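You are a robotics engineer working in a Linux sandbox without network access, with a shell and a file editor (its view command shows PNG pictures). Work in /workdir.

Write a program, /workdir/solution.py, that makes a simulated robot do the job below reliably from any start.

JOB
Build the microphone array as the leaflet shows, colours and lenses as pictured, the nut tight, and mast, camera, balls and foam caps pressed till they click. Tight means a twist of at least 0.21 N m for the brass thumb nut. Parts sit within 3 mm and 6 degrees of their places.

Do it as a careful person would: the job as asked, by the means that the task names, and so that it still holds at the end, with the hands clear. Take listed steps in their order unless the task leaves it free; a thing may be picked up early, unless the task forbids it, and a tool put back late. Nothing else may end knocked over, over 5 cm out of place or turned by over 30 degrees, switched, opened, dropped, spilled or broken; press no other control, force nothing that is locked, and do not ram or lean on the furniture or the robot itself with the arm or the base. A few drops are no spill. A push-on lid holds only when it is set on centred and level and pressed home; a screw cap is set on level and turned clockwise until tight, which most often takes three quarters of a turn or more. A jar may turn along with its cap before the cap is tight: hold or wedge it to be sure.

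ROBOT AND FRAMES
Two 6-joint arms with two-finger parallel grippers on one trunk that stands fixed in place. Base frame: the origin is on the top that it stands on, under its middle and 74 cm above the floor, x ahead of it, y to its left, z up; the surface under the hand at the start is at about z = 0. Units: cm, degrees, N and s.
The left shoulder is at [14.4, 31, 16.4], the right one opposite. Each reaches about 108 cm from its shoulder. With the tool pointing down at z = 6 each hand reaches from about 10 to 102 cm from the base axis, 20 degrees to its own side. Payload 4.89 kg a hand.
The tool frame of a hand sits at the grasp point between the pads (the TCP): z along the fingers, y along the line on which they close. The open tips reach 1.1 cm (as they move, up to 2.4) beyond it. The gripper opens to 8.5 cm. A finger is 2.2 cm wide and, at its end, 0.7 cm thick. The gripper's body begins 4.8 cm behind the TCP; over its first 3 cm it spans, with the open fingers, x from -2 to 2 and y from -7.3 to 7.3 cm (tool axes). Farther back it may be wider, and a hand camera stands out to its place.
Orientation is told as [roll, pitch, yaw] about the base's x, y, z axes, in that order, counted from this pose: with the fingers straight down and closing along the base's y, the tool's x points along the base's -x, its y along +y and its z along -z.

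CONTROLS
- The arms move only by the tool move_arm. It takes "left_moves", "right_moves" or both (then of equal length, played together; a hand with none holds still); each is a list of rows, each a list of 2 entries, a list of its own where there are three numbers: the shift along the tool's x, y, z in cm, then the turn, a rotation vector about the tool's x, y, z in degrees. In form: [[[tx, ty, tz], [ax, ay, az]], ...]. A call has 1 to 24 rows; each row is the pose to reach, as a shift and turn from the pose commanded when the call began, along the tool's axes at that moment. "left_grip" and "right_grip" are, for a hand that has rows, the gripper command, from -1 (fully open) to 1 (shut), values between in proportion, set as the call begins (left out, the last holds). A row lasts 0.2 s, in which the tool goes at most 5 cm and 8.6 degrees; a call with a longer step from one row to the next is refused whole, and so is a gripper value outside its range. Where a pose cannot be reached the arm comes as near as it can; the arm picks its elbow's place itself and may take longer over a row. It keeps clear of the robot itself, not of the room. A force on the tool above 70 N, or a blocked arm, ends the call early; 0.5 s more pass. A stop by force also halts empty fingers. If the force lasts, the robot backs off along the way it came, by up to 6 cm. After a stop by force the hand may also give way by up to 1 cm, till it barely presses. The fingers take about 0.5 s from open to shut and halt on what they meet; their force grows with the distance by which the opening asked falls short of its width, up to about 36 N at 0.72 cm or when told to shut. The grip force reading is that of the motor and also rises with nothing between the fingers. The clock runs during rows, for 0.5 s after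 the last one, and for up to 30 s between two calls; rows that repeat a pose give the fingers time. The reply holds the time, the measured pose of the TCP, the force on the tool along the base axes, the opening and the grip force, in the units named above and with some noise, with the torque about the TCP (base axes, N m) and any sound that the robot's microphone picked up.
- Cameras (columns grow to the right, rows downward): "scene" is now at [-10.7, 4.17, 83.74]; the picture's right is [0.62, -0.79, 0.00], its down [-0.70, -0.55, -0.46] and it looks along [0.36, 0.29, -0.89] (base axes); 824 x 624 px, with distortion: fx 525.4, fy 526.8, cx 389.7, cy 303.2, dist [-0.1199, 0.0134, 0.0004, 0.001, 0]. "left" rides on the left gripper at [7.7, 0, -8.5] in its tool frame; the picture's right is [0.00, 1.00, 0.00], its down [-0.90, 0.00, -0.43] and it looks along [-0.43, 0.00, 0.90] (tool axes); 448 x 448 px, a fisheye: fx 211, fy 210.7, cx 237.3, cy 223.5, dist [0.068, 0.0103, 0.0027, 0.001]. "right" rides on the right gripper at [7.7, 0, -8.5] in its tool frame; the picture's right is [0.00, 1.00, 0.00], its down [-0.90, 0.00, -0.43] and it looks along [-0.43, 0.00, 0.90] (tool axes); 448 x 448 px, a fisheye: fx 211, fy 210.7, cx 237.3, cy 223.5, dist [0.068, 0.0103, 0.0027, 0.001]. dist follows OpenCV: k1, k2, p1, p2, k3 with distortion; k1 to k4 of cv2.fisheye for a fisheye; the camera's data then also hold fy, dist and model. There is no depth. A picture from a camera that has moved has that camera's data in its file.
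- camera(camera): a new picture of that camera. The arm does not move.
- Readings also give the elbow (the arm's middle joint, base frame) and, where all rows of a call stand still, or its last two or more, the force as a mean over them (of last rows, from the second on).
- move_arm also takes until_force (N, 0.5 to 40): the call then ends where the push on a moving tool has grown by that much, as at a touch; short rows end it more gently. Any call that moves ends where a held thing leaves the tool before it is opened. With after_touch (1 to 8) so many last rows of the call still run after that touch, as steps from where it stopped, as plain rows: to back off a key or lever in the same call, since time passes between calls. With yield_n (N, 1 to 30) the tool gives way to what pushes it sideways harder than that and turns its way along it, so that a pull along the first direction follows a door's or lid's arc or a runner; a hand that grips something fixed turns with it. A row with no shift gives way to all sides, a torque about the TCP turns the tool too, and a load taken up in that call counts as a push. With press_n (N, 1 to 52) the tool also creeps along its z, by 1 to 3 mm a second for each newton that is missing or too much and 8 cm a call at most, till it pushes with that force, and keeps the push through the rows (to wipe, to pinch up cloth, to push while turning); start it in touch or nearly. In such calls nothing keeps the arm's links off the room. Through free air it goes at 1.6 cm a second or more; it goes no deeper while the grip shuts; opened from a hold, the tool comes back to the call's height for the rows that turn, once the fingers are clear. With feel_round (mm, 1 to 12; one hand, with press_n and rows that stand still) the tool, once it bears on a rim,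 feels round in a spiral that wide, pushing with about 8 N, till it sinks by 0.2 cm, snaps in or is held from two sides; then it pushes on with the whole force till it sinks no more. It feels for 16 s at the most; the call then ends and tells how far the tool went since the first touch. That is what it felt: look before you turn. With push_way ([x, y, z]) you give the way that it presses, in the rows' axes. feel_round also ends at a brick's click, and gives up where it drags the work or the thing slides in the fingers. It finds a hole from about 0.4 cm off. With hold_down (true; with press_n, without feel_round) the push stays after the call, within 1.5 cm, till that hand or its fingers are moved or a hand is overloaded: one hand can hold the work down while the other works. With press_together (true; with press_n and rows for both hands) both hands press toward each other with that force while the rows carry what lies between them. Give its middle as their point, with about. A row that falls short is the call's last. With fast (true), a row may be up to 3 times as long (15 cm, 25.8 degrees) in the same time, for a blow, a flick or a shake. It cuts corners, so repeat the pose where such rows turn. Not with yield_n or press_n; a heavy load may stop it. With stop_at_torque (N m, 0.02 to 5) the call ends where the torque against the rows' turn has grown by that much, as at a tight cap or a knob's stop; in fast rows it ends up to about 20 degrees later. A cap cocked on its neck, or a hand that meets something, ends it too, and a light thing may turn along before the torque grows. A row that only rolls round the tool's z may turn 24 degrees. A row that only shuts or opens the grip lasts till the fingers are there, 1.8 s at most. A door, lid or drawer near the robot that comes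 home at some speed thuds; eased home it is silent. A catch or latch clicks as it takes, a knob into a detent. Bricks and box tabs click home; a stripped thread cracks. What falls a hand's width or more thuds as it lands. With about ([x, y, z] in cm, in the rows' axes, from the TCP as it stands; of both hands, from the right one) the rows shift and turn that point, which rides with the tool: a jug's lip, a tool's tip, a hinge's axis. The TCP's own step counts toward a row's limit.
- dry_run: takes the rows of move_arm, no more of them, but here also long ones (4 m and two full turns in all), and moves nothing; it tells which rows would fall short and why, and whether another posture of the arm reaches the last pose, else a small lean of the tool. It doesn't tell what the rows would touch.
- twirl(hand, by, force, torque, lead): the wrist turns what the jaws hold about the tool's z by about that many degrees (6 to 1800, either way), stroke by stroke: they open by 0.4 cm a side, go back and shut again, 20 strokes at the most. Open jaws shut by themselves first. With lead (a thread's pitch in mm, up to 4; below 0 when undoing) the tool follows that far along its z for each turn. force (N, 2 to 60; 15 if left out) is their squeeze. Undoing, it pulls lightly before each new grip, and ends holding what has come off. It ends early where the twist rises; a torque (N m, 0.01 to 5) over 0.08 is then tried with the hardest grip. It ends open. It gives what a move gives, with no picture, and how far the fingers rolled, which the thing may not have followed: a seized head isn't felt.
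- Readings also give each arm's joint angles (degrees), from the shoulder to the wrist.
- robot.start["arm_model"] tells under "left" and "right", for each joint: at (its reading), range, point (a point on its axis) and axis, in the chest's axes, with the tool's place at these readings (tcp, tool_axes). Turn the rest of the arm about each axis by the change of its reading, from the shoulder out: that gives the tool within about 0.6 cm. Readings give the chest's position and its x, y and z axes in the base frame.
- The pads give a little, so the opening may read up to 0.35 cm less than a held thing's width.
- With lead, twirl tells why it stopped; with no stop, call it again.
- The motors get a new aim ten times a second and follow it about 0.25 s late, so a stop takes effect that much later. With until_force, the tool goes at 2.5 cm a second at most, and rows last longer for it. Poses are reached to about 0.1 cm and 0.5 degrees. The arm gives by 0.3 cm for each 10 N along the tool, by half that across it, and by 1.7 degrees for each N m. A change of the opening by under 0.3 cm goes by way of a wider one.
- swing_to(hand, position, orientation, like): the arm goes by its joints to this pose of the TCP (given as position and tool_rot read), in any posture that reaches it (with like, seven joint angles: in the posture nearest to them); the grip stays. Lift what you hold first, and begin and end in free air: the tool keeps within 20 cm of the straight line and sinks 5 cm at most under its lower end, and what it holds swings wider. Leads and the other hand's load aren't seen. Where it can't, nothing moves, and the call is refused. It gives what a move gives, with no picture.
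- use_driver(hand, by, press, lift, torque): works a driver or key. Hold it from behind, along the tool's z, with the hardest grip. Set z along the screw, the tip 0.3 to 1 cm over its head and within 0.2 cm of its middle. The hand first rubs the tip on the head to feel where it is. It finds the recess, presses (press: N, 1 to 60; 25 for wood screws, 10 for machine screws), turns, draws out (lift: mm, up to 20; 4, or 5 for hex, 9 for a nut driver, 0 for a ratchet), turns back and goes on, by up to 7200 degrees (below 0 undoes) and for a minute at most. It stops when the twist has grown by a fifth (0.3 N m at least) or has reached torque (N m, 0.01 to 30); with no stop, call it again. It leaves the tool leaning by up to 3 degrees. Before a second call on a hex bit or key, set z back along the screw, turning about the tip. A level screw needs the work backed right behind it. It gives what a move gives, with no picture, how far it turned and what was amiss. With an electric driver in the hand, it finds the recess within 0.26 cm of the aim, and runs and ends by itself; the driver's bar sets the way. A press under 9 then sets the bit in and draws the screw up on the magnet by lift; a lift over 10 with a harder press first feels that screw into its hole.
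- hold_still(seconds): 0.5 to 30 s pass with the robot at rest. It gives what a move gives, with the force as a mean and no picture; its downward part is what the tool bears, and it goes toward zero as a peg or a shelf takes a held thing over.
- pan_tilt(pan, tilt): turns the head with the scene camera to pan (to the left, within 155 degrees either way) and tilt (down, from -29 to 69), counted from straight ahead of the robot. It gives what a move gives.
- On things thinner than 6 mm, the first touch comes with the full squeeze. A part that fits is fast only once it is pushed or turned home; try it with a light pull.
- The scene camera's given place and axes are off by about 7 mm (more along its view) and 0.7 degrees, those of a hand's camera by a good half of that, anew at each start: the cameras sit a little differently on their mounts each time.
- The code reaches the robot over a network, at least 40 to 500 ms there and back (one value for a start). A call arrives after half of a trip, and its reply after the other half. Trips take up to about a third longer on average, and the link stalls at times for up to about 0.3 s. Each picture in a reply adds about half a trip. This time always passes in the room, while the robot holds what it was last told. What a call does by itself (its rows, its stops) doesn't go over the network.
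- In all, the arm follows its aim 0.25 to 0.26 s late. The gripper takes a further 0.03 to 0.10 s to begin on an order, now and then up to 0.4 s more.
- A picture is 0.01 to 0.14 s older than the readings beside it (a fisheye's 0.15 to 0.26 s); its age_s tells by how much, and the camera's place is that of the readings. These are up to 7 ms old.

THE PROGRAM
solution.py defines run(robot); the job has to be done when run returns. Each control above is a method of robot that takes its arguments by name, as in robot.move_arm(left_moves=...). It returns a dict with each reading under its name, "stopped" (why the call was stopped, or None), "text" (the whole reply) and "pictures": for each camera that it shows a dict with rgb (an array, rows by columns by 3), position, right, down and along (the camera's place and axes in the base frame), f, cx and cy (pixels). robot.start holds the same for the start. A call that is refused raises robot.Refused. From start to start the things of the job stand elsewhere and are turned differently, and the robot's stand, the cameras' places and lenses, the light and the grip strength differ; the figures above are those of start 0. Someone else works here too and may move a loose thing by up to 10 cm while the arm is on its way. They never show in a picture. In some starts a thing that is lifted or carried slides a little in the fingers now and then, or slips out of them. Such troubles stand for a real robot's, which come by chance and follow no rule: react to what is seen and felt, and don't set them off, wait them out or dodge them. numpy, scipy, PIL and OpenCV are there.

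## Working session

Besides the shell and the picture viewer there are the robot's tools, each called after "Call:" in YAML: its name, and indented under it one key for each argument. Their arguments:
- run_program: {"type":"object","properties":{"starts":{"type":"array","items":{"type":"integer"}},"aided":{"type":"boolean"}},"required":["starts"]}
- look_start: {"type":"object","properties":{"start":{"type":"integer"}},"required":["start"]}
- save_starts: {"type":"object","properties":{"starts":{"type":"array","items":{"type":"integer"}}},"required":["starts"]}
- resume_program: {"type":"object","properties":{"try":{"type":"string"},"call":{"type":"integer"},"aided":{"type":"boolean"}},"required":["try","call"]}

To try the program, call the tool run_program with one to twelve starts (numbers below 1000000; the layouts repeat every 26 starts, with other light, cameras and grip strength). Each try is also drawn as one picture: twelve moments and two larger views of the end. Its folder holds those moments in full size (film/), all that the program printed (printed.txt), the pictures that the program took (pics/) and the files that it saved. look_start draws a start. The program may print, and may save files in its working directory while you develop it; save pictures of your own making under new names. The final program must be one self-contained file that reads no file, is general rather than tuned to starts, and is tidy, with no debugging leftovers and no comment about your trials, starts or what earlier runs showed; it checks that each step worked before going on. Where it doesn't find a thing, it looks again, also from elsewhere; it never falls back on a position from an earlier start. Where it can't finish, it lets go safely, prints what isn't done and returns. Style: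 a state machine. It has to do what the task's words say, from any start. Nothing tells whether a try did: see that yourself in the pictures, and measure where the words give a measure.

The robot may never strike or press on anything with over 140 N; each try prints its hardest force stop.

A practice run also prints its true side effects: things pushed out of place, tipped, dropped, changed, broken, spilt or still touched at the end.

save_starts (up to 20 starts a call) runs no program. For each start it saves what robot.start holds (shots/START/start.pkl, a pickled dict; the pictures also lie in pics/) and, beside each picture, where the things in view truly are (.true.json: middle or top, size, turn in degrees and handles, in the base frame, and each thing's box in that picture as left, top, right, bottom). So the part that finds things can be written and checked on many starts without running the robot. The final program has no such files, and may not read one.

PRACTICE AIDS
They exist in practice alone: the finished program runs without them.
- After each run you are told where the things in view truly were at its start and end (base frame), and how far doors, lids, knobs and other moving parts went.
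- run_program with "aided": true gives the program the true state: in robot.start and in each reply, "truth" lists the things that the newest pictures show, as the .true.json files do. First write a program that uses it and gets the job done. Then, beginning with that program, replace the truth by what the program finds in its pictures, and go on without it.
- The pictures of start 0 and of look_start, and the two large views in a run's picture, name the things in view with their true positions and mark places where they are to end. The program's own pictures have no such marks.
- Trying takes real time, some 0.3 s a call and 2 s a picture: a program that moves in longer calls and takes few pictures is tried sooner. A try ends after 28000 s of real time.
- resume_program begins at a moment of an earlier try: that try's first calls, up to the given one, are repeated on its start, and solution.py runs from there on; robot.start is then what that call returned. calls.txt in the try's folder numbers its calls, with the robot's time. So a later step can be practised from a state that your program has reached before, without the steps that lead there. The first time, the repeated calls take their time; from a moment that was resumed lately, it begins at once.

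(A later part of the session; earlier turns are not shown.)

```bash
cd /workdir && cat src/20_calib.py src/30_shapes.py src/32_kinds.py src/35_scene.py
```

```text
# ---------------------------------------------------------------- calibrating a hand camera on the table's grain


def grid_points(corner, shape, cell, height=0.0):
    """Points of a level grid whose rows run along x and whose columns run along y."""
    x, y = np.meshgrid(np.arange(shape[0]), np.arange(shape[1]), indexing="ij")
    return np.stack([corner[0] + x * cell, corner[1] + y * cell, np.full(x.shape, height)], -1)


def grain_matches(views, span):
    """Pairs of pixels, in two views each, that show the same patch of the table."""
    cell, half = 0.125, 18
    eyes = np.array([view.eye[:2] for view in views])
    corner = eyes.min(0) - 14
    points = grid_points(corner, ((np.ptp(eyes, axis=0) + 28) / cell).astype(int), cell)
    maps = []
    for view in views:
        pixels = view.project(points)
        grey = np.log(view.sample(view.rgb, pixels)[..., 1:].sum(-1) + 0.04)
        grain = cv2.GaussianBlur(grey, (0, 0), 0.8) - cv2.GaussianBlur(grey, (0, 0), 5)
        bare = (view.sample(view.tones["wood"] & view.clear, pixels) > 0.5).astype(np.uint8)
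        bare &= np.linalg.norm(points[..., :2] - view.eye[:2], axis=-1) < 1.1 * view.eye[2]
        maps.append((grain, cv2.erode(bare, np.ones((2 * half + 7,) * 2, np.uint8), borderValue=0)))
    matches, wide = [], half + span
    for first, second in itertools.combinations(range(len(views)), 2):
        shared = (maps[first][1] & maps[second][1])[wide:-wide:half, wide:-wide:half]
        spots = np.argwhere(shared) * half + wide
        for row, col in spots[:: 1 + len(spots) // 60]:
            patch = maps[first][0][row - half : row + half + 1, col - half : col + half + 1]
            area = maps[second][0][row - wide : row + wide + 1, col - wide : col + wide + 1]
            likeness = cv2.matchTemplate(area, patch, cv2.TM_CCOEFF_NORMED)
            peak = np.array(np.unravel_index(likeness.argmax(), likeness.shape))
            if likeness.max() < 0.55 or peak.min() < 1 or peak.max() > 2 * span - 1:
                continue
            c = likeness[peak[0] - 1 : peak[0] + 2, peak[1] - 1 : peak[1] + 2].astype(float)
            skew = (c[0, 2] + c[2, 0] - c[0, 0] - c[2, 2]) / 4
            curve = np.array([[2 * c[1, 1] - c[0, 1] - c[2, 1], skew], [skew, 2 * c[1, 1] - c[1, 0] - c[1, 2]]])
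            if np.linalg.det(curve) < 1e-9:
                continue
            fine = np.linalg.solve(curve, [c[2, 1] - c[0, 1], c[1, 2] - c[1, 0]]) / 2
            if np.abs(fine).max() < 1.5:
                spot = points[row, col]
                twin = spot + np.r_[(peak - span + fine) * cell, 0]
                trust = np.linalg.cholesky(curve / np.trace(curve)).T
                matches.append(((first, second), (views[first].project(spot), views[second].project(twin)), trust))
    return matches


def calibrate(views, mounting):
    """The mounting error under which the table looks the same in all views, and the misfit left in cm."""
    misfit = np.inf
    for span, scatter in ((13, 0.08), (6, 0.03), (3, 0.02)):
        for view in views:
            view.remount(mounting)
        matches = grain_matches(views, span)
        if len(matches) < 40:
            return mounting, np.inf
        which, pixels, trust = (np.array(part) for part in zip(*matches))
        local = views[0].rays(pixels) @ views[0].camera.R

        def misses(guess):
            cameras = [view.told * Pose().nudged(guess) for view in views]
            eyes = np.array([camera.p for camera in cameras])[which]
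            rays = np.einsum("nkij,nkj->nki", np.array([camera.R for camera in cameras])[which], local)
            spots = eyes[..., :2] - rays[..., :2] * eyes[..., 2:] / rays[..., 2:]
            return np.r_[np.einsum("nij,nj->ni", trust, spots[:, 0] - spots[:, 1]).ravel(), 0.01 * guess]

        solved = optimize.least_squares(misses, mounting, loss="cauchy", f_scale=scatter)
        mounting, misfit = solved.x, float(np.median(np.linalg.norm(solved.fun[:-6].reshape(-1, 2), axis=1)))
    for view in views:
        view.remount(mounting)
    return mounting, misfit


# ---------------------------------------------------------------- the kit

PLATE_TOP = 1.2
POSTS = (((-6.0, 0.0), 3.2), ((6.0, 0.0), 4.6), ((0.0, 6.0), 6.0))
SHOE = (0.0, -5.55)
RINGS = {"red": (-6.58, -6.58), "yellow": (6.58, -6.58), "green": (6.58, 6.58), "blue": (-6.58, 6.58)}

BASE = Shape(
    [
        Box(15, 15, 0, PLATE_TOP),
        Box(3.2, 3.2, PLATE_TOP, 3.4),
        Box(4.0, 2.2, PLATE_TOP, 1.65, SHOE),
        Box(1.55, 0.9, 1.65, 2.4, SHOE),
        *(rod(1.0, PLATE_TOP, top, at) for at, top in POSTS),
        *(rod(0.4, top, top + 0.65, at) for at, top in POSTS),
    ],
    [Box(2.2, 2.2, PLATE_TOP, 3.4)],
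    spacing=0.3,
)
CAMERA = Shape([Box(3.2, 2.1, 0, 0.7), RoundedBox(4.75, 2.2, 0.85, 3.4, 0.25), Box(4.15, 0.2, 1.1, 3.1, (0, -1.03))])
BALL = Shape([rod(1.3, 0, 1.1), Sphere(0.95, 1.75)], spacing=0.12)
MAST = Shape([Box(2, 2, 0, 8.45), Box(1.42, 1.42, 8.45, 9.15), rod(0.76, 9.15, 10.55)])
CROSS = Shape(
    [Box(4.2, 4.2, 0, 0.8), *(Box(16, 1.8, 0, 0.8, yaw=yaw) for yaw in (-45, 45))]
    + [rod(3.34, 0, 0.8, at) for at in RINGS.values()],
    [Box(1.5, 1.5, 0, 0.8)] + [rod(2.3, 0, 0.8, at) for at in RINGS.values()],
    spacing=0.3,
)
NUT = Shape([Lathe([(0.95, 0), (0.95, 0.55), (1.47, 0.55), (1.47, 1.5)])], [rod(1.1, 0, 1.5)], spacing=0.15)
MOUNT = Shape([Lathe([(1.0, 0), (1.11, 0.2), (1.11, 0.9), (1.5, 0.9), (1.5, 1.8)])], [rod(1.48, 0, 1.8)], spacing=0.15)
MIC_HEAD = Shape([Lathe([(1.09, 2.9), (1.09, 4.2), (0.69, 4.2), (0.69, 6.2)])], spacing=0.15)
MIC = Shape([rod(1.38, 0, 2.9), *MIC_HEAD.solids], spacing=0.15)
CAP = Shape([rod(2.82, 0, 2.33), Sphere(1.42, 2.33)], spacing=0.15)


@dataclasses.dataclass(eq=False)
class Kind:
    """A sort of thing: how it looks and how it is gripped.

    marks pairs a tone with points of the thing that show it. period is the turn after which it
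    looks the same, 0 if it is round. The fingers close on the point at the height pinch on its
    axis, and their tips go depth beyond that point. tumbles lists the tilts, each with a spin
    about its own axis, in which it may come to rest after a fall.
    """

    name: str
    shape: Shape
    marks: list
    count: int = 1
    period: float = 0.0
    pinch: float = 0.0
    depth: float = 0.0
    width: float = 0.0
    tumbles: tuple = ()
    foot: float = 0.0

    @property
    def tone(self):
        return self.marks[0][0]

    def resting(self, tilt=0.0, spin=0.0):
        """The pose in which it stands or lies on the table with its first marks over the origin."""
        axes = turn([0, tilt, 0]) @ turn([0, 0, spin])
        return Pose([*(-axes @ self.marks[0][1].mean(0))[:2], -(self.shape.hull @ axes.T)[:, 2].min()], axes)


RACK_FLOOR, RACK_TOP, CAMERA_DEPTH, CROSS_ARM = 0.6, 3.5, 2.25, 1.8
LYING, ON_FACE, FLIPPED = (90, 0), (90, 90), (180, 0)
PLATE_RIM = around(lattice((-6.8, 6.8), (-6.8, 6.8), (PLATE_TOP,))[[0, 1, 3, 2]], 2.5)
BASE_MARKS = [("dark", PLATE_RIM), ("pale", lattice((-1.4, 1.4), (-6.1, -5), (1.65,)))]
CROSS_MARKS = [("pale", np.concatenate([circle(1.4, 0.8, 4, at) for at in ((0, 0), *RINGS.values())]))]
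CROSS_MARKS += [(colour, np.outer((0.45, 0.55, 0.65), [*at, 0]) + 0.8 * UP) for colour, at in RINGS.items()]
CAMERA_MARKS = [("grey", lattice((-1.9, -0.7, 0.7, 1.9), (-0.6, 0.6), (3.0,)))]
CAP_MARKS = [("black", np.r_[circle(0.95, 1.2), circle(0.95, 2.5)])]


def microphone(colour):
    marks = [(colour, circle(0.9, 3.6)), (colour, circle(0.9, 3.2)), ("grey", circle(0.3, 6.1, 4))]
    return Kind(f"{colour} microphone", MIC, marks, 1, 0, 3.7, 0.5, 2.2, ((0, 0), LYING, FLIPPED), RACK_FLOOR)


KIT = {
    kind.name: kind
    for kind in (
        Kind("base", BASE, BASE_MARKS, 1, 360, 2.2, 0.8, 8.1),
        Kind("cross", CROSS, CROSS_MARKS, 1, 360, 0.7, 0.55, 4.66),
        Kind("camera", CAMERA, CAMERA_MARKS, 1, 180, 2.1, 1.0, 4.78, (LYING, ON_FACE, FLIPPED)),
        Kind("mast", MAST, [("grey", circle(0.65, 8.6))], 1, 90, 7.0, 1.5, 2.03, (LYING,)),
        Kind("nut", NUT, [("yellow", circle(1.05, 1.3))], 1, 0, 1.05, 0.55, 2.92, ((47, 0), LYING, FLIPPED)),
        Kind("ball", BALL, [("pale", circle(0.45, 1.8, 6))], 3, 0, 1.75, 0.75, 1.8, ((80, 0),)),
        Kind("mount", MOUNT, [("dark", circle(1.1, 1.6))], 4, 0, 1.35, 0.3, 2.95, ((61, 0), LYING, FLIPPED)),
        Kind("cap", CAP, CAP_MARKS, 4, 0, 1.6, 0.8, 2.9, (LYING,)),
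        *(microphone(colour) for colour in RINGS),
    )
}


@dataclasses.dataclass
class Step:
    """Where a part goes: seat counts from the part named frame, and it is aimed by the part named guide.

    The part meets its neighbour at the height entry over its seat.
    """

    name: str
    frame: str
    seat: Pose
    guide: str
    entry: float
    clicks: bool = False


CROSS_HEIGHT, THREAD = 9.7, 0.75
STEPS = (
    Step("base", "station", Pose(), "", 0.0),
    Step("camera", "base", Pose([*SHOE, 1.7]), "base", 0.75, clicks=True),
    *(Step("ball", "base", Pose([*at, top]), "base", 0.65, clicks=True) for at, top in POSTS),
    Step("mast", "base", Pose([0, 0, PLATE_TOP]), "base", 2.2, clicks=True),
    Step("cross", "base", Pose([0, 0, CROSS_HEIGHT]), "mast", 2.05),
    Step("nut", "cross", Pose([0, 0, 0.8 + THREAD]), "cross", 0.5),
    *(Step("mount", "cross", Pose([*at, 0]), "cross", 0.8) for at in RINGS.values()),
    *(Step(f"{colour} microphone", "cross", Pose([*at, -1.0]), "cross", 2.8) for colour, at in RINGS.items()),
    *(Step("cap", "cross", Pose([*at, 3.2]), "cross", 2.0, clicks=True) for at in RINGS.values()),
)


# ---------------------------------------------------------------- finding things

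WORK_AREA = np.array([[-6.0, -30.0], [64.0, 98.0]])
FAR = 4.0


class Chart:
    """What several views show on level planes, in a grid over the table below their cameras."""

    def __init__(self, views, cell=0.3):
        self.views, self.cell = views, cell
        eyes = np.array([view.eye for view in views])
        self.spans = np.stack([eyes[:, :2] - 1.2 * eyes[:, 2:], eyes[:, :2] + 1.2 * eyes[:, 2:]], 1)
        self.corner = self.spans.min((0, 1))
        self.size = tuple(np.ceil(np.ptp(self.spans, axis=(0, 1)) / cell).astype(int) + 1)
        self.layers = {}

    def layer(self, tone, height):
        """The share of views that see a tone at each point of a plane; steep and near views count most."""
        key = tone, round(height / 0.4) * 0.4
        if key not in self.layers:
            total, weights = np.zeros(self.size, np.float32), np.full(self.size, 1e-6, np.float32)
            for view, span in zip(self.views, self.spans):
                low, high = ((span - self.corner) / self.cell).astype(int)
                points = grid_points(self.corner + low * self.cell, high - low, self.cell, key[1])
                pixels, window = view.project(points), np.s_[low[0] : high[0], low[1] : high[1]]
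                weight = view.sample(view.clear, pixels) * unit(view.eye - points)[..., 2] ** 6 / view.eye[2] ** 2
                total[window] += weight * view.sample(view.tones[tone], pixels)
                weights[window] += weight
            self.layers[key] = total / weights
        return self.layers[key]

    def peaks(self, terms, yaws, least, apart):
        """Upright poses, best first, at which the weighted tones at the terms' points add up to the least score."""
        pad = 2 + int(max(np.hypot(*points[:, :2].T).max() for _, _, points in terms) / self.cell)
        padded = functools.cache(lambda tone, height: np.pad(self.layer(tone, height), pad))
        best, turned = np.full(self.size, -np.inf, np.float32), np.zeros(self.size)
        for yaw in yaws:
            score = np.zeros(self.size, np.float32)
            for weight, tone, points in terms:
                steps = np.rint(standing((0, 0, 0), yaw).apply(points)[:, :2] / self.cell).astype(int) + pad
                for (row, col), height in zip(steps, points[:, 2].round(1)):
                    shifted = padded(tone, height)[row : row + self.size[0], col : col + self.size[1]]
                    score += np.float32(weight / len(points)) * shifted
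            score = cv2.GaussianBlur(score, (0, 0), 0.8)
            turned[score > best] = yaw
            best = np.maximum(best, score)
        tops = np.argwhere((best > least) & (best == ndimage.maximum_filter(best, int(2 * apart / self.cell))))
        found = [(best[r, c], standing([*(self.corner + self.cell * np.array([r, c])), 0], turned[r, c])) for r, c in tops]
        return sorted(found, key=lambda peak: -peak[0])


@dataclasses.dataclass(eq=False)
class Part:
    """One thing of the kit; its state is loose, held or fitted."""

    kind: Kind
    pose: Pose
    state: str = "loose"

    @property
    def middle(self):
        return self.pose.apply(self.kind.shape.middle)

    @property
    def upright(self):
        return self.pose.tilt < 25

    @property
    def lying(self):
        return 25 <= self.pose.tilt < 135

    @property
    def free(self):
        """The ways in which a fit may move it on the table."""
        return SLIDE_TURN if self.kind.period or self.lying else SLIDE

    @property
    def marks(self):
        return self.pose.apply(self.kind.marks[0][1])

    @property
    def blocks(self):
        return [block.placed(self.pose) for block in self.kind.shape.blocks]

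    @property
    def top(self):
        return self.pose.apply(self.kind.shape.hull)[:, 2].max()

    def likeness(self, view):
        """How much a view shows the part's tones where they should be."""
        return np.mean([tone_share([view], tone, self.pose.apply(points), 0) or 0 for tone, points in self.kind.marks])

    def shows_in(self, view):
        """Whether a view shows the part's tone, or at least not the table's, where the part should be."""
        own, wood = (tone_share([view], tone, self.marks, 0.3) for tone in (self.kind.tone, "wood"))
        return own is not None and (own > 0.5 or wood < 0.3)


def tone_share(views, tone, points, least=0.6):
    """How much the points show a tone in the views that see enough of them, or None if no view does."""
    shares = []
    for view in views:
        seen = view.sees(points)
        if seen.mean() > least:
            shares.append(view.tone_at(tone, points[seen]).mean())
    return float(np.mean(shares)) if shares else None


def best_views(views, points, count=4):
    """The nearest views that show some of the points."""
    showing = [view for view in views if view.sees(points).mean() > 0.3]
    return sorted(showing, key=lambda view: np.linalg.norm(view.eye - points.mean(0)))[:count]


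def sightings(chart, kind, rest, room):
    """Parts of a kind that the chart shows in a resting pose where there is room, with the merit of each."""
    marks = [(tone, rest.apply(points)) for tone, points in kind.marks]
    grown = (rest.apply(kind.shape.hull)[:, None] + circle(0.65, 0, 12)).reshape(-1, 3)
    outline = around(cv2.convexHull(grown[:, :2].astype(np.float32))[:, 0], 0.1)
    outline = outline[np.linspace(0, len(outline), 20, endpoint=False).astype(int)]
    outline = np.c_[outline, np.full(len(outline), marks[0][1][:, 2].mean() - 0.3)]
    terms = [(1 / len(marks), tone, points) for tone, points in marks] + [(-1, kind.tone, outline)]
    lying = Part(kind, rest).lying
    period, step = 360 if lying else kind.period, min(15, 70 / kind.shape.reach)
    swing = 0 if not period else 45 if period == 90 else 15 if lying else step
    peaks = chart.peaks(terms, np.arange(0, period or 1, step), 0.45, 1.2)
    peaks = (peak for peak in peaks if in_work_area(peak[1].p) and room.admits(Part(kind, peak[1] * rest)))
    found = []
    for score, place in itertools.islice(peaks, 2 * kind.count + 4):
        part = Part(kind, place * rest)
        views = best_views(chart.views, part.marks)
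        if (tone_share(views, "wood", place.apply(outline), 0.3) or 0) > 0.35:
            guesses = [place * standing((0, 0, 0), yaw) * rest for yaw in range(0, 360 if lying else 1, 30)]
            fit = max((fit_shape(views, kind.shape, guess, part.free, 0.5, swing) for guess in guesses), key=lambda fit: fit.support)
            if kind.name == "camera" and part.upright:
                facing = face_forward(best_views(chart.views, part.marks, 12), fit.pose)
                fit = fit_shape(views, kind.shape, facing, SLIDE_TURN, 0.2)
            if fit.support > 0.45 and score * fit.support > 0.28:
                found.append((score * fit.support, Part(kind, fit.pose)))
    return found


def face_forward(views, pose):
    """The stereo camera's pose, turned about if the best view of its sides shows the black front on the other one."""
    middle = pose.apply(CAMERA.middle)
    view = max(views, key=lambda view: abs((view.eye - middle) @ pose.R[:, 1]) / np.sum((view.eye - middle) ** 2))
    side = np.sign(pose.inverse().apply(view.eye)[1])
    face = pose.apply(lattice(np.linspace(-1.7, 1.7, 15), (1.12 * side,), np.linspace(1.5, 2.7, 5)))
    black = view.tone_at("unlit", face).mean() > 0.3
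    return pose * standing((0, 0, 0), 0 if black == (side < 0) else 180)


def in_work_area(point):
    return bool(np.all((point[:2] > WORK_AREA[0]) & (point[:2] < WORK_AREA[1])))


class Room:
    """Blocks that things and hands have to keep clear of."""

    def __init__(self, blocks):
        self.places = np.array([block.pose.p for block in blocks])
        self.axes = np.array([block.pose.R for block in blocks])
        self.halves = np.array([block.half for block in blocks], float)
        self.radii = np.array([block.radius for block in blocks])
        self.bounds = np.linalg.norm(self.halves, axis=1) + self.radii

    def gaps(self, points, radii=0.0):
        """The distance from each block to the nearest of the balls, counted up to FAR."""
        middle = points.mean(0)
        spread = (np.linalg.norm(points - middle, axis=1) + radii).max()
        near = np.linalg.norm(self.places - middle, axis=1) < self.bounds + spread + FAR
        local = (points - self.places[near, None]) @ self.axes[near]
        x, y, z = np.moveaxis(np.abs(local) - self.halves[near, None], -1, 0)
        across = corner_distance(x, y) - self.radii[near, None]
        gaps = np.full(len(near), FAR)
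        gaps[near] = np.minimum((corner_distance(across, z) - radii).min(1), FAR)
        return gaps

    def admits(self, part):
        return self.gaps(part.middle[None]).min() > 0.4


def corner_distance(first, second):
    return np.hypot(np.maximum(first, 0), np.maximum(second, 0)) + np.minimum(np.maximum(first, second), 0)


def column(place, radius, height):
    return Block(Pose([*place[:2], height / 2]), (0, 0, height / 2), radius)


class Scene:
    """What is known of the things on the table."""

    def __init__(self, pillars):
        self.pillars, self.parts, self.free_table = pillars, [], None
        self.leaflet, self.rack, self.aside, self.fallen = [], [], [], set()

    def named(self, name, state):
        return [part for part in self.parts if part.kind.name == name and part.state == state]

    def lacking(self):
        return [kind for kind in KIT.values() if sum(part.kind is kind for part in self.parts) < kind.count]

    def blocks(self, without=None):
        placed = [part for part in self.parts if part is not without and part.state != "held"]
        return self.leaflet + self.rack + self.aside + [block for part in placed for block in part.blocks]

    def rests(self, kind):
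        """The poses to look for: the one in which a kind is laid out, and all others if one of them may have fallen."""
        return [Pose([0, 0, kind.foot])] + [kind.resting(*tumble) for tumble in kind.tumbles if kind in self.fallen]

    def taken(self):
        """The room in which no further part can lie."""
        return Room(self.pillars + self.leaflet + [b for part in self.parts if part.state != "held" for b in part.blocks])

    def find_leaflet(self, views):
        """Find the leaflet by its lower and side edges and block the room that it and its stand take up."""
        lean, along = Pose(axes=turn([0, 28, 0])), np.linspace(-20, 20, 11)
        terms = [
            (1.0, "grey", lean.apply(np.r_[lattice((0,), along, (0.8,)), lattice((0,), (-20.2, 20.2), (3, 6, 9, 12))])),
            (0.5, "wood", lattice((-1.2,), along, (0,))),
            (0.5, "wood", lean.apply(lattice((0,), (-22.5, 22.5), (0, 3, 6)))),
        ]
        peaks = Chart(views, 0.5).peaks(terms, np.arange(-60, 61, 2), 1.55, 10)
        if peaks:
            sheet, stand = Block(lean * Pose([3.2, 0, 15]), (3.5, 21.3, 15)), Block(Pose([16, 0, 8]), (7, 21.3, 8))
            self.leaflet = [block.placed(peaks[0][1]) for block in (sheet, stand)]
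        return bool(peaks)

    def chart_table(self, views):
        """Note, for a grid of spots, half the side of the largest square of bare table round each."""
        chart = Chart(views, 0.5)
        spots, bare = grid_points(chart.corner, chart.size, chart.cell), chart.layer("wood", 0) > 0.6
        for part in self.parts:
            bare |= np.linalg.norm(spots - part.pose.p, axis=-1) < part.kind.shape.reach / 2 + 1.5
        reach = ndimage.distance_transform_cdt(np.pad(bare, 1))[1:-1, 1:-1] * chart.cell
        self.free_table = spots[::3, ::3].reshape(-1, 3), reach[::3, ::3].ravel()

    def fence_off(self, spot):
        """Block the room of whatever stands to the right of the bare table round a spot."""
        spots, bare = self.free_table
        covered = spots[(bare == 0) & (np.abs(spots[:, 0] - spot[0]) < 3) & (spots[:, 1] < spot[1]), 1]
        edge = covered.max(initial=spot[1] - 30) + 1
        self.aside = [Block(Pose([x + 25, edge - 40, 0]), (25, 40, top)) for x, top in ((15, 7), (42, 16), (48, 28))]

    def review(self, views):
        """Forget the loose parts that the views show to be gone, and look in them for all that are lacking."""
        for part in [part for part in self.parts if part.state == "loose"]:
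            steep = [view for view in views if unit(view.eye - part.middle)[2] > 0.72]
            share = tone_share(steep, part.kind.tone, part.marks)
            if share is not None and share < 0.2 and tone_share(steep, "wood", part.marks) > 0.6:
                self.parts.remove(part)
        if not self.lacking():
            return
        chart = Chart(views)
        for kinds in ([KIT["base"]], [KIT["cross"]], KIT.values()):
            room, wanted = self.taken(), [(kind, rest) for kind in kinds if kind in self.lacking() for rest in self.rests(kind)]
            found = [sighting for kind, rest in wanted for sighting in sightings(chart, kind, rest, room)]
            for _, part in sorted(found, key=lambda sighting: -sighting[0]):
                if part.kind in self.lacking() and self.taken().admits(part):
                    self.parts.append(part)
        self.place_rack()

    def place_rack(self):
        """Block the room of the rack, which runs along the microphones that stand in it."""
        feet = [part.pose.p for part in self.parts if part.state == "loose" and 0 < part.pose.p[2] == part.kind.foot]
        along = bearing(max((a - b for a in feet for b in feet), key=np.linalg.norm, default=UP))
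        for foot in feet:
            if not any(np.linalg.norm((block.pose.p - foot)[:2]) < 1 for block in self.rack):
                self.rack.append(Block(standing([*foot[:2], RACK_TOP / 2], along), (2.9, 2.3, RACK_TOP / 2)))
```

```bash
cd /workdir && cat src/40_arm.py src/45_plan.py; cat dev/dbg.py; cat mk.sh rs.sh lg.sh raw.sh
```

```text
# ---------------------------------------------------------------- the arms

STILL = [[0.0, 0.0, 0.0], [0.0, 0.0, 0.0]]
UPPER_ARM, FOREARM, SIDESTEP, WRIST_BACK, WRIST_UP = 42.5, 39.2, 13.4, 10.0, 24.2
ROWS_PER_CALL = 24


class Trouble(Exception):
    """A step did not work out."""


@dataclasses.dataclass
class Posture:
    """Where an arm's joints are for a pose of its tool; swivel and roll are its first and last angle."""

    swivel: float
    roll: float
    stretch: float
    joints: np.ndarray

    @property
    def possible(self):
        return 18.5 < self.stretch < 81.2 and abs(self.roll) < 171

    @property
    def strain(self):
        """Zero in the middle of the arm's range, one at its ends."""
        return float(max(ramp(self.stretch, 27, 18.5), ramp(self.stretch, 76, 81.2), ramp(abs(self.roll), 140, 171)))

    def links(self):
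        """Blocks round the links from the shoulder to the hand."""
        blocks = []
        for first, last in zip(self.joints, self.joints[1:]):
            axes = Rotation.align_vectors([last - first], [UP])[0].as_matrix()
            blocks.append(Block(Pose((first + last) / 2, axes), (0, 0, np.linalg.norm(last - first) / 2 + 4), 6.0))
        return blocks

    def balls(self):
        """Middles of balls that fill the links from the shoulder to the wrist."""
        return np.concatenate([np.linspace(a, b, 6) for a, b in zip(self.joints[1:], self.joints[2:-1])])


class Arm:
    """One arm: moves counted from its measured pose, the gripper and the hand camera."""

    def __init__(self, robot, side, readings):
        self.robot, self.side, self.readings = robot, side, readings
        self.sign = 1 if side == "right" else -1
        self.shoulder = np.add(readings["arm_model"][side]["point"][0], readings["chest position"])
        self.pillar = [column(self.shoulder, 7.5, 3.0), column(self.shoulder, 6.3, 22.5)]
        self.mounting = np.zeros(6)
        self.sounds = []

    def reading(self, name):
        return self.readings[f"{self.side}_{name}"]

    @property
    def pose(self):
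        angles = Rotation.from_euler("xyz", self.reading("tool_rot"), degrees=True)
        return Pose(self.reading("position"), angles.as_matrix() @ DOWN)

    @property
    def opening(self):
        return self.reading("grip_width")

    @property
    def force(self):
        return np.array(self.reading("contact_force"), float)

    def posture(self, tool):
        top = tool.apply([0, 0, -WRIST_UP])
        radius = max(np.linalg.norm((top - self.shoulder)[:2]), SIDESTEP)
        swivel = bearing(top - self.shoulder) - self.sign * np.degrees(np.arcsin(SIDESTEP / radius))
        sideways = heading(swivel + 90)
        outward = unit(np.cross(tool.R[:, 2], sideways))
        back = top - WRIST_BACK * outward
        across = self.sign * SIDESTEP * sideways
        way = back - across - self.shoulder
        stretch = np.linalg.norm(way)
        along = np.clip((UPPER_ARM**2 - FOREARM**2 + stretch**2) / (2 * stretch), -UPPER_ARM, UPPER_ARM)
        elbow = self.shoulder + (along * way + np.sqrt(UPPER_ARM**2 - along**2) * np.cross(way, sideways)) / stretch
        roll = np.degrees(np.arctan2(outward @ tool.R[:, 1], -outward @ tool.R[:, 0]))
        joints = [self.shoulder, self.shoulder + across, elbow + across, elbow, back - across, back, top, tool.p]
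        return Posture(swivel, roll, stretch, np.array(joints))

    def sweep(self, start, goal, radius=None, pace=4.2):
        """Poses from start to goal, a row apart, round the arm's own axis and within the range of its last joint.

        With a radius, the middle of the way keeps that distance from the axis.
        """
        first, last = self.posture(start), self.posture(goal)
        spin = (last.swivel - first.swivel) - (last.roll - first.roll)
        rest = Pose(axes=start.R).gap(Pose(axes=turn([0, 0, -spin]) @ goal.R))[3:]
        ends = np.array([pose.p - self.shoulder for pose in (start, goal)])
        shares = np.linspace(0, 1, 61)
        radii, angles, heights = np.linspace(*np.c_[np.hypot(*ends.T[:2]), bearing(ends.T), ends[:, 2]], len(shares)).T
        if radius:
            radii += (radius - radii) * np.minimum(np.minimum(shares, 1 - shares) / 0.17, 1)
        places = self.shoulder + np.c_[radii * np.cos(np.radians(angles)), radii * np.sin(np.radians(angles)), heights]
        turning = (abs(spin) + np.linalg.norm(rest)) * shares[1] / min(7.5, 2.5 * pace)
        rows = np.r_[0, np.cumsum(np.maximum(np.linalg.norm(np.diff(places, axis=0), axis=1) / pace, turning))]
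        count = max(1, int(np.ceil(rows[-1])))
        return [
            Pose([np.interp(s, shares, axis) for axis in places.T], turn([0, 0, s * spin]) @ turn(s * rest) @ start.R)
            for s in np.interp(np.r_[0.5, np.arange(1.5, count), count] / count * rows[-1], rows, shares)
        ]

    def call(self, control, **arguments):
        reply = getattr(self.robot, control)(**arguments)
        self.readings.update(reply)
        self.sounds += [line for line in reply["text"].splitlines() if line.startswith("heard")]
        return reply

    def play(self, rows, opening=None, **options):
        """Run rows; whether the call ended early at the touch or twist that the options ask for."""
        options[f"{self.side}_moves"] = rows
        if opening is not None:
            options[f"{self.side}_grip"] = float(np.clip(1 - 2 * opening / FULL_OPENING, -1, 1))
        reply = self.call("move_arm", **options)
        expected = len(options) > 1 + (opening is not None) and "left the tool" not in (reply["stopped"] or "")
        if "out of reach" in reply["text"] or (reply["stopped"] and not expected):
            raise Trouble(f"the {self.side} arm stopped short: {reply['stopped'] or 'out of reach'}")
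        return bool(reply["stopped"])

    def row(self, goal):
        return np.reshape(Pose().gap(self.pose.inverse() * goal), (2, 3)).tolist()

    def can_follow(self, path, onward=()):
        """Whether the robot finds that every pose of a path, and those beyond it, are in reach and clear of itself."""
        rows, twist = [], np.zeros(3)
        picks = np.unique(np.linspace(0, len(path) - 1, ROWS_PER_CALL - len(onward)).round().astype(int))
        for pose in [*(path[index] for index in picks), *onward]:
            shift, short = np.array(self.row(pose))
            twist = min((short, short - 360 * unit(short)), key=lambda way: np.linalg.norm(way - twist))
            rows.append([shift.tolist(), twist.tolist()])
        try:
            return "every row" in self.robot.dry_run(**{f"{self.side}_moves": rows})["text"]
        except self.robot.Refused:
            return False

    def can_reach(self, poses):
        """Whether the robot finds that it can come down from above to the first of some poses and go on to the others."""
        first, last = (pose.shifted(max(0, 22 - pose.p[2]) * UP) for pose in (self.pose, poses[0]))
        return self.can_follow([first, *self.sweep(first, last, 32)], poses)

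    def follow(self, path, opening=None):
        for piece in np.array_split(np.array(path, object), -(-len(path) // (ROWS_PER_CALL - 3))):
            self.play([self.row(pose) for pose in piece], opening)

    def line(self, goal, step):
        """Rows along the straight way to a pose, gently begun and ended."""
        shift, twist = np.array(self.row(goal))
        count = int(np.ceil(max(np.linalg.norm(shift) / step, np.linalg.norm(twist) / 8.0, 1e-6)))
        shares = np.arange(1, count + 1) / count
        if count > 2:
            shares = np.r_[0.5, np.arange(1.5, count), count] / count
        return [[(shift * share).tolist(), (twist * share).tolist()] for share in shares]

    def go(self, goal, step=2.0, **options):
        """Move straight to a pose; whether a touch that the options ask for came first."""
        for _ in range(12):
            rows = self.line(goal, step)
            touched = self.play(rows[:ROWS_PER_CALL], **options)
            if touched or len(rows) <= ROWS_PER_CALL:
                return touched
        raise Trouble(f"the {self.side} arm makes no headway")

    def rise(self, height, step=2.0):
        self.go(self.pose.shifted(height * UP), step)

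    def align(self, goal, slack=0.06):
        """Take out what is left between the measured pose and the goal."""
        for _ in range(3):
            gap = self.pose.gap(goal)
            if np.linalg.norm(gap[:3]) < slack and np.linalg.norm(gap[3:]) < 0.8:
                break
            self.go(goal, 1.0)

    def press(self, force, **options):
        """Push straight down with a force, whichever way the tool leans."""
        self.play([STILL] * 6, press_n=force, push_way=(-self.pose.R[2]).tolist(), **options)

    def set_opening(self, opening):
        self.play([STILL], opening)

    def rest(self, seconds=0.6):
        self.call("hold_still", seconds=seconds)

    def look(self):
        self.rest()
        picture = self.call("camera", camera=self.side)["pictures"][self.side]
        return View(picture, self.mounting, self.pose, self.opening)


# ---------------------------------------------------------------- planning grips and ways

HAND_BALLS = np.array(
    [(0, y, -6.8, 2.0) for y in (-2.5, 0, 2.5)]
    + [(0, 0, -11.5, 4.0), (0, 0, -14.5, 4.0), (0, 0, -18, 4.4), (0, 0, -21.5, 4.8), (5, 0, -11.5, 2.5), (8.3, 0, -9.7, 2.8)]
)
LINK_RADIUS, RUN_IN, MOST_LEAN = 5.8, 2.5, 62
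LEANS = (0, 10, -10, 20, -20, 30, -30, 45, -45, 60)
HEAD_PILLAR = [column((0, 0), 5.0, 4.0), column((0, 0), 4.0, 80.0)]
WALL = Block(Pose([83, 20, 60]), (10, 120, 60))


@functools.cache
def hand_balls(opening):
    """Middles and radii of balls that outline a hand, in its tool frame."""
    skins = [
        around(block[:4] * [share, 1, 1], 0.8) for block in finger_blocks(opening) for share in (-1, -0.33, 0.33, 1)
    ]
    points = np.concatenate(skins)
    return np.r_[points, HAND_BALLS[:, :3]], np.r_[np.zeros(len(points)), HAND_BALLS[:, 3]]


def paced(corners, pace):
    """Poses a row apart along the straight lines between corners."""
    path = []
    for first, last in zip(corners, corners[1:]):
        gap = first.gap(last)
        count = int(max(np.linalg.norm(gap[:3]) / pace, np.linalg.norm(gap[3:]) / min(7.5, 2.5 * pace))) + 1
        path += [first.nudged(gap * (row + 1) / count) for row in range(count)]
    return path


class Surroundings:
    """Everything that one arm has to keep clear of while the other arm stands at a pose."""

    def __init__(self, arm, things, other, other_pose):
        blocks = [WALL, *things, *other.pillar, *other.posture(other_pose).links()]
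        blocks.append(Block(other_pose * Pose([2, 0, -6]), (9, 7.5, 8.5)))
        self.arm, self.for_links, self.for_hand = arm, Room(blocks), Room(blocks + arm.pillar + HEAD_PILLAR)
        self.for_load = Room(blocks + HEAD_PILLAR + [column(a.shoulder, 9.7, 22.5) for a in (arm, other)])

    def gaps(self, tool, opening, load=None):
        """Distances to all blocks, with load as points in the tool frame; negative if the pose is out of the question."""
        posture = self.arm.posture(tool)
        points, radii = hand_balls(round(opening, 1))
        points = tool.apply(points)
        if not posture.possible or (points[:, 2] - radii * 1.15).min() < 0.08:
            return np.array([-1.0])
        gaps = [self.for_hand.gaps(points, radii), self.for_links.gaps(posture.balls(), LINK_RADIUS)]
        if load is not None:
            gaps.append(self.for_load.gaps(tool.apply(load)))
        return np.concatenate(gaps)

    def crowding(self, tool, opening, back=UP):
        """What it costs to come down to a pose, in the end against the way back: infinite if something is in the way."""
        cost = 1.5 * self.arm.posture(tool).strain
        for shift, weight in ((0 * back, 2), (1.5 * back, 0.5), (RUN_IN * back + 1.5 * UP, 0.5)):
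            gaps = self.gaps(tool.shifted(shift), opening)
            if gaps.min() < 0.08:
                return np.inf
            cost += weight * np.exp(-gaps / 0.45).sum()
        return cost

    def way_up(self, height, opening, load):
        """Poses that rise by a height and edge away from whatever is near."""
        path = [self.arm.pose]
        for _ in range(int(height / 0.4)):
            onward = [path[-1].shifted(step) for step in (0.4 * UP, *circle(0.4, 0.4))]
            path.append(min(onward, key=lambda pose: np.exp(-np.minimum(self.gaps(pose, opening, load), 2.5) * 2).sum()))
        return path[1:]

    def route(self, goal, opening, load=None, pace=4.2, margin=1.8):
        """The lowest clear way to a pose, as legs: up, across and down. None if there is none."""
        arm, start = self.arm, self.arm.pose

        def clear(poses, least):
            return all(self.gaps(pose, opening, load).min() > least for pose in poses[1::2] + poses[::2])

        @functools.cache
        def upright_leg(end, height):
            top = end.shifted(max(0, height - end.p[2]) * UP)
            poses = arm.sweep(end, top, pace=pace) if top.p[2] > end.p[2] + 0.1 else []
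            least = min(margin, self.gaps(end, opening, load).min()) - 0.15
            return top, poses, clear(poses, least)

        heights = np.arange(min(start.p[2], goal.p[2]), 44, 2.5).tolist() or [0]
        bearings = [bearing(pose.p - arm.shoulder) for pose in (start, goal)]
        radii = (None, 34, 29, 25, 42, 52) if abs(bearings[0] - bearings[1]) > 12 else (None,)
        for height, radius in sorted(itertools.product(heights, radii), key=lambda way: way[0] + 3 * bool(way[1])):
            (first, up, up_clear), (last, down, down_clear) = upright_leg(start, height), upright_leg(goal, height)
            if up_clear and down_clear:
                across = arm.sweep(first, last, radius, pace)
                if clear(across, margin):
                    return [leg for leg in (up, across, down and arm.sweep(last, goal, pace=pace)) if leg]
        return self.winding_route(goal, opening, load, pace)

    def winding_route(self, goal, opening, load, pace, cell=2.5):
        """A way that winds between obstacles, searched among the places of a lattice. None if there is none."""
        start = self.arm.pose
        axes = [start.R] + [pose.R for pose in self.arm.sweep(start, goal)]
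        turning = Slerp(np.linspace(0, 1, len(axes)), Rotation.from_matrix(axes))
        ends = np.array([start.p, goal.p])
        end_gaps = np.array([self.gaps(end, opening, load).min() for end in (start, goal)])
        queue, steps = [(0.0, 0, 0.0, (0, 0, 0), [])], list(itertools.product((-1, 0, 1), repeat=3))
        seen = set()
        while queue and len(seen) < 2500 and end_gaps[1] > 0:
            _, _, cost, node, way = heapq.heappop(queue)
            if node in seen:
                continue
            seen.add(node)
            place = start.p + cell * np.array(node)
            apart = np.linalg.norm(ends - place, axis=1)
            pose = Pose(place, turning(apart[0] / (apart.sum() + 1e-6)).as_matrix())
            gap = self.gaps(pose, opening, load).min()
            if gap < min(0.9, *(end_gaps - 0.15 + 0.1 * apart)):
                continue
            if apart[1] < cell:
                return [paced(way + [pose, goal], pace)]
            for step in steps:
                onward = tuple(np.add(node, step))
                total = cost + cell * np.linalg.norm(step) * (1 + 6 * np.exp(-gap))
                left = np.linalg.norm(start.p + cell * np.array(onward) - goal.p)
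                if onward not in seen:
                    heapq.heappush(queue, (total + 2.0 * left, len(seen), total, onward, way + [pose]))
        return None


@dataclasses.dataclass(eq=False)
class Grip:
    """A way to take a part: the tool's pose, the width between the pads and the opening on the way down.

    A part in a makeshift grip can only be set down elsewhere, not fitted.
    """

    tool: Pose
    width: float
    opening: float
    makeshift: bool
    cost: float

    @property
    def way_in(self):
        """The last piece of the way, which runs along the fingers."""
        return [self.tool * Pose([0, 0, -RUN_IN]), self.tool]


def closings(part):
    """Lines on which the fingers may close on a part: a point, the tool's yaw and the width."""
    kind, pose, middle = part.kind, part.pose, part.kind.pinch * UP
    if kind.name == "base":
        lines = [(middle + 2.45 * heading(bearing(at)), bearing(at), kind.width) for at, _ in POSTS]
    elif kind.name == "camera":
        lines = [(middle, 0, kind.width), (middle, 90, CAMERA_DEPTH)]
    else:
        lines = [(middle, angle, kind.width) for angle in range(0, 180, 90 if kind.period or part.lying else 15)]
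    if kind.name == "cross":
        lines += [(middle + 6.2 * heading(bearing(at)), bearing(at) + 90, CROSS_ARM) for at in RINGS.values()]
    for point, angle, width in lines:
        way = pose.R @ heading(angle)
        if abs(way[2]) < 0.15:
            for side in (-90, 90):
                yield pose.apply(point), bearing(way) + side, width


def pinches(part, leans):
    """Poses of the tool with a part between the pads and the tips off the table, with the width and a price.

    A fallen part is pinched so that the hand can lean the other way and stand it up, or a flipped one on its side.
    """
    kind = part.kind
    bites = [(0, kind.depth)] + [(aside, 0.3) for aside in (-0.7, 0, 0.7) if not part.upright]
    for (point, yaw, width), lean, (aside, depth) in itertools.product(closings(part), leans, bites):
        tool = pointing_down(point, yaw, lean)
        tips = tool.apply([aside, 0, depth])
        tips[2] = max(tips[2], 0.15 + 1.1 * abs(tool.R[2, 0]))
        aside, _, depth = (tips - point) @ tool.R
        tool.p = tips - tip_reach(width) * tool.R[:, 2]
        slant = max(abs(lean), 180 - (part.pose.inverse() * tool).tilt - 90 * (part.pose.tilt > 135))
        price = slant / 12 + 2.0 * (width != kind.width)
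        if not part.upright:
            price += 0.5 * abs(aside) + 2 * max(0, 0.6 - depth)
        if slant < (15 if kind.name == "cross" else MOST_LEAN) and abs(aside) < 0.9 and depth > 0.2 * (not part.upright):
            yield tool, width, price


def grips(part, surroundings, leans):
    """The grips on a part for which there is room, best first."""
    arm, own, found = surroundings.arm, Room(part.blocks), []
    for tool, width, price in pinches(part, leans):
        if not arm.posture(tool).possible:
            continue
        price += abs(arm.posture(tool).roll - arm.posture(arm.pose).roll) / 600
        makeshift = not part.upright or (part.kind.name == "cross" and width == CROSS_ARM)
        choices = []
        for spare, risk in ((1.5, 0.0), (0.8, 0.5)):
            opening = min(FULL_OPENING, width + spare)
            points, radii = hand_balls(round(opening, 1))
            if own.gaps(tool.apply(points), radii).min() > 0.08:
                cost = surroundings.crowding(tool, opening, -tool.R[:, 2]) + price + risk
                choices.append(Grip(tool, width, opening, makeshift, cost))
        found += sorted(choices, key=lambda grip: grip.cost)[:1]
    return sorted((grip for grip in found if np.isfinite(grip.cost)), key=lambda grip: grip.cost)


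def placings(seats, hold, opening, surroundings, facing, most_lean):
    """The seats at which the hand has room with a part in it, best first, each with its cost.

    The hand's camera had best be on the side of the point facing.
    """
    found = []
    for seat in seats:
        tool = seat * hold.inverse()
        if 180 - tool.tilt < most_lean and surroundings.arm.posture(tool).possible:
            swing = abs(surroundings.arm.posture(tool).roll - surroundings.arm.posture(surroundings.arm.pose).roll)
            cost = surroundings.crowding(tool, opening) + swing / 400
            if facing is not None and np.linalg.norm((facing - seat.p)[:2]) > 3:
                cost -= 0.8 * min(0.7, unit((facing - seat.p)[:2]) @ tool.R[:2, 0])
            found.append((cost, seat))
    return sorted((placing for placing in found if np.isfinite(placing[0])), key=lambda placing: placing[0])




import pickle, time, traceback
np.set_printoptions(precision=2,suppress=True,linewidth=200)
_N=[0,0]; _B=[None]
def L(*a):
    with open('log.txt','a') as f: print(*a,file=f)
def ps(p): return f"{p.p} y{p.yaw:.1f} t{p.tilt:.1f}"
_TN={'base':'array base','cross':'white cross','camera':'stereo camera'}
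def _truth(arm,part,pose):
    T=[t for t in arm.readings.get('truth') or [] if all(w in t['name'] for w in part.kind.name.split())]
    if not T: return ''
    m=pose.apply(part.kind.shape.middle); t=min(T,key=lambda t:np.linalg.norm(np.array(t['centre'])-m))
    if np.linalg.norm(np.array(t['centre'])-m)>5: return ''
    return f"tb {np.array(t['centre'])-m} yaw {t['yaw']} tilt {t['tilt']}"
_look=Arm.look
def _look2(self):
    v=_look(self); b=_B[0]
    rec=dict(side=self.side,pic=self.readings['pictures'][self.side],mount=self.mounting.copy(),tool=(v.tool.p,v.tool.R),opening=v.opening,t=self.readings['t'],truth=self.readings.get('truth'),state=getattr(b,'_state',None))
    if b is not None:
        rec['parts']=[(p.kind.name,p.pose.p,p.pose.R,p.state) for p in b.scene.parts]
        rec['part']=b.scene.parts.index(b.part) if b.part in b.scene.parts else None
        rec['hold']=(b.hold.p,b.hold.R) if b.hold else None
        rec['step']=b.steps[0].name if b.steps else None
    v.n=_N[0]; _N[0]+=1
    rec['pic']=dict(rec['pic']); rec['pic']['rgb']=cv2.imencode('.jpg',np.ascontiguousarray(rec['pic']['rgb']),[1,97,cv2.IMWRITE_JPEG_SAMPLING_FACTOR,cv2.IMWRITE_JPEG_SAMPLING_FACTOR_444])[1]
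    with open('views.pkl','ab') as f: pickle.dump(rec,f)
    if b is not None and b.part is not None:
        L(f'      view {v.n}', _truth(self,b.part,self.pose*b.hold if b.hold and b.arm is self else b.part.pose))
    return v
Arm.look=_look2
_call=Arm.call
def _call2(self,control,**kw):
    _N[1]+=1
    try: r=_call(self,control,**kw)
    except Exception as e:
        L('      REFUSED',control,e); raise
    if control!='camera':
        h=self.side; l=self.readings
        extra=[x for x in r['text'].split('\n') if x and not x.startswith(('left_','right_','chest','head','t:','left joints','right joints','pictures','truth'))]
        o={k:(len(v) if k.endswith('moves') else v) for k,v in kw.items()}
        L(f"        c{_RC[0]} {control[:4]} {o} t{l['t']}",l[h+'_position'],l[h+'_tool_rot'],'F',l[h+'_contact_force'],'w',l[h+'_grip_width'],l[h+'_finger_force'],'M',l[h+'_moment'],[e[:110] for e in extra] or '')
    return r
Arm.call=_call2
_fit=fit_shape
def fit_shape(views,shape,pose,free,*a,**k):
    f=_fit(views,shape,pose,free,*a,**k)
    import sys
    if sys._getframe(1).f_code.co_name!='sightings':
        nm=[k for k,v in globals().items() if v is shape]
        L(f"      fit {nm[0] if nm else ''} {free} sup {f.support:.2f} n{f.count} change {pose.gap(f.pose)}")
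    return f
_cal=calibrate
def calibrate(v,m):
    r=_cal(v,m); L('      calib',len(v),r); return r
def _wrap(name):
    f=getattr(Builder,name)
    def g(self):
        _B[0]=self; self._state=name; t=time.process_time()
        L(f"{name} [{self.steps[0].name if self.steps else ''}] {self.arm.side} t{self.arm.readings['t']} c{_RC[0]} w{time.time()-_T0:.0f} p{time.process_time():.0f}")
        try: r=f(self)
        except Exception as e:
            L('   !!!',repr(e))
            if not isinstance(e,(Trouble,self.robot.Refused)): L(traceback.format_exc())
            raise
        finally:
            dt=time.process_time()-t
            if dt>2: L(f'      cpu {dt:.1f}')
        if name=='choose_station':
            L('      station',self.station.p,'lacking',[k.name for k in self.scene.lacking()])
        if name=='approach' and self.grip: L('      grip',ps(self.grip.tool),'cost %.2f'%self.grip.cost,'open',self.grip.opening,'relay',self.relay,'part',ps(self.part.pose))
        return r
    g.__name__=name; setattr(Builder,name,g)
import re as _re, inspect as _in
for _n,_f in list(vars(Builder).items()):
    if _in.isfunction(_f) and _f.__code__.co_argcount==1 and _n in 'get_bearings take_stock choose_station choose search approach sight take lift carry set_down aim insert tighten release next_step recover finish inspect find_work press_home retake put_back verify check'.split(): _wrap(_n)

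_RC=[0]; _RESUME=None; _T0=time.time(); _LIMIT=4800
class _Robot:
    def __init__(s,r): s._r=r; s.start=r.start; s.Refused=r.Refused
    def __getattr__(s,n):
        f=getattr(s._r,n)
        def g(**k):
            _RC[0]+=1; s.n=s.__dict__.get('n',0)+1
            if s.n>1500 or time.time()-_T0>_LIMIT or time.process_time()>900: raise RuntimeError('dev limit')
            r=f(**k)
            if n=='dry_run' and 'every row' not in r['text']: L('        dry',r['text'][r['text'].find('('):][:130])
            return r
        return g
_blk=lambda bs:[(b.pose.p,b.pose.R,b.half,b.radius) for b in bs]
_unblk=lambda bs:[Block(Pose(p,R),h,r) for p,R,h,r in bs]
_choose=Builder.choose
def _choose2(self):
    sc=self.scene
    snap=dict(call=_RC[0],parts=[(p.kind.name,p.pose.p,p.pose.R,p.state) for p in sc.parts],leaflet=_blk(sc.leaflet),rack=_blk(sc.rack),aside=_blk(sc.aside),free=sc.free_table,station=(self.station.p,self.station.R),mounts=(self.left.mounting,self.right.mounting),steps=len(self.steps),arm=self.arm.side)
    with open('snaps.pkl','ab') as f: pickle.dump(snap,f)
    L('   SNAP',_RC[0])
    return _choose(self)
_choose2.__name__='choose'; Builder.choose=_choose2
def restore(robot,s):
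    b=Builder(robot); sc=b.scene; _RC[0]=s['call']
    sc.parts=[Part(KIT[k],Pose(p,R),st) for k,p,R,st in s['parts']]; sc.leaflet=_unblk(s['leaflet']); sc.rack=_unblk(s['rack']); sc.aside=_unblk(s['aside']); sc.free_table=s['free']
    b.station=Pose(*s['station']); b.left.mounting,b.right.mounting=s['mounts']; b.steps=list(STEPS[len(STEPS)-s['steps']:]); b.arm=getattr(b,s['arm'])
    return b
def run(robot):
    robot=_Robot(robot)
    if _RESUME is None: return Builder(robot).run()
    import base64,zlib
    b=restore(robot,pickle.loads(zlib.decompress(base64.b64decode(_RESUME)))); b.get_bearings=b.choose
    if '_hook' in globals(): _hook(b)
    b.run()
#!/bin/bash
cd /workdir; cat src/*.py dev/dbg.py "$@" > solution.py; python3 -m py_compile solution.py
#!/bin/bash
# rs.sh run call [extra files]: build a program that resumes from the snapshot at that call
cd /workdir; python3 - "$1" "$2" <<'PY'
import sys,glob,pickle,base64,zlib
f=open(glob.glob(f'runs/{sys.argv[1]}*/snaps.pkl')[0],'rb')
while True:
    s=pickle.load(f)
    if s['call']==int(sys.argv[2]): break
open('dev/_res.py','w').write('_RESUME=%r\n'%base64.b64encode(zlib.compress(pickle.dumps(s))))
PY
shift 2; ./mk.sh dev/_res.py "$@"
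#!/bin/bash
# compact per-step log
python3 - "$@" <<'P'
import sys,glob,re
f=glob.glob(f'/workdir/runs/{sys.argv[1]}/log.txt')[0]; out=[]; cur=''
for l in open(f):
    l=l.rstrip(); s=l.strip()
    if l.startswith('        c'):
        for k in ('left the tool','thud','feel_round','crack','overload','blocked'):
            if k in l: cur+=' <'+k+'>'
        if 'twir' in l: cur+=' tw'+(re.search(r'rolled: ([-\d]+)',l) or [0,'?'])[1]+(re.search(r"stopped: ([^']*)",l) or [0,''])[1][:60]
        continue
    if s.startswith('SNAP'): out.append(cur); cur='#'+s[5:]; continue
    if not l.startswith(' '):
        w=s.split()[0]
        if w=='approach': cur+=' '+re.sub(r' c\d+','',s[9:])
        elif w in('search','recover','set_down','finish','inspect','get_bearings','take_stock','put_back') : cur+=' '+w.upper()+(' '+s.split(']')[1] if w=='finish' else '')
        elif w in('sight','take','aim','release'): cur+=' |'+w[0]
    elif s.startswith('fit'):
        m=re.search(r'sup (\S+) n\d+ change \[(.*)\]',s); c=[float(x) for x in m[2].split()]
        d=(c[0]**2+c[1]**2+c[2]**2)**.5; r=(c[3]**2+c[4]**2+c[5]**2)**.5
        cur+=' '+m[1][1:]+(f'(d{d:.2f} r{r:.1f})' if d>0.25 or r>2.5 else '')
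    elif s.startswith('view'):
        m=re.search(r'view (\d+) tb \[(.*)\] yaw (\S+) tilt (\S+)',s)
        if m:
            c=[float(x) for x in m[2].split()]
            if max(map(abs,c))>0.2 or float(m[4])>2: cur+=f' v{m[1]}TB{c}t{m[4]}'
    elif s.startswith('grip'):
        m=re.search(r't(\d+)\.\d cost (\S+) open \S+ relay (\w+)',s); cur+=(f' lean{180-int(m[1])}' if m[1]!='180' else '')+(' RELAY' if m[3]=='True' else '')
    elif s.startswith(('!!!','station','Trace','File','REFUSED')) or 'Error' in s: cur+=' '+s[:110]
    elif s.startswith('calib'): cur+=' cal '+s[-22:-15]
out.append(cur); print('\n'.join(o[:int(sys.argv[2]) if len(sys.argv)>2 else 420] for o in out[:int(sys.argv[3]) if len(sys.argv)>3 else 60]))
P
#!/bin/bash
# raw.sh run from to
awk -v a=$2 -v b=$3 '/^        c[0-9]/{n=substr($1,2)+0} n>=a&&n<=b' /workdir/runs/$1/log.txt | grep -v " hold " | sed "s/right_//g; s/left_//g; s/'//g; s/push_way: \[[^]]*\], //; s/^ *//; s/the force on the tool changed.*/touch/; s/; the commanded.*//; s/(\(left\|right\) hand)//" | cut -c1-${4:-210}
```

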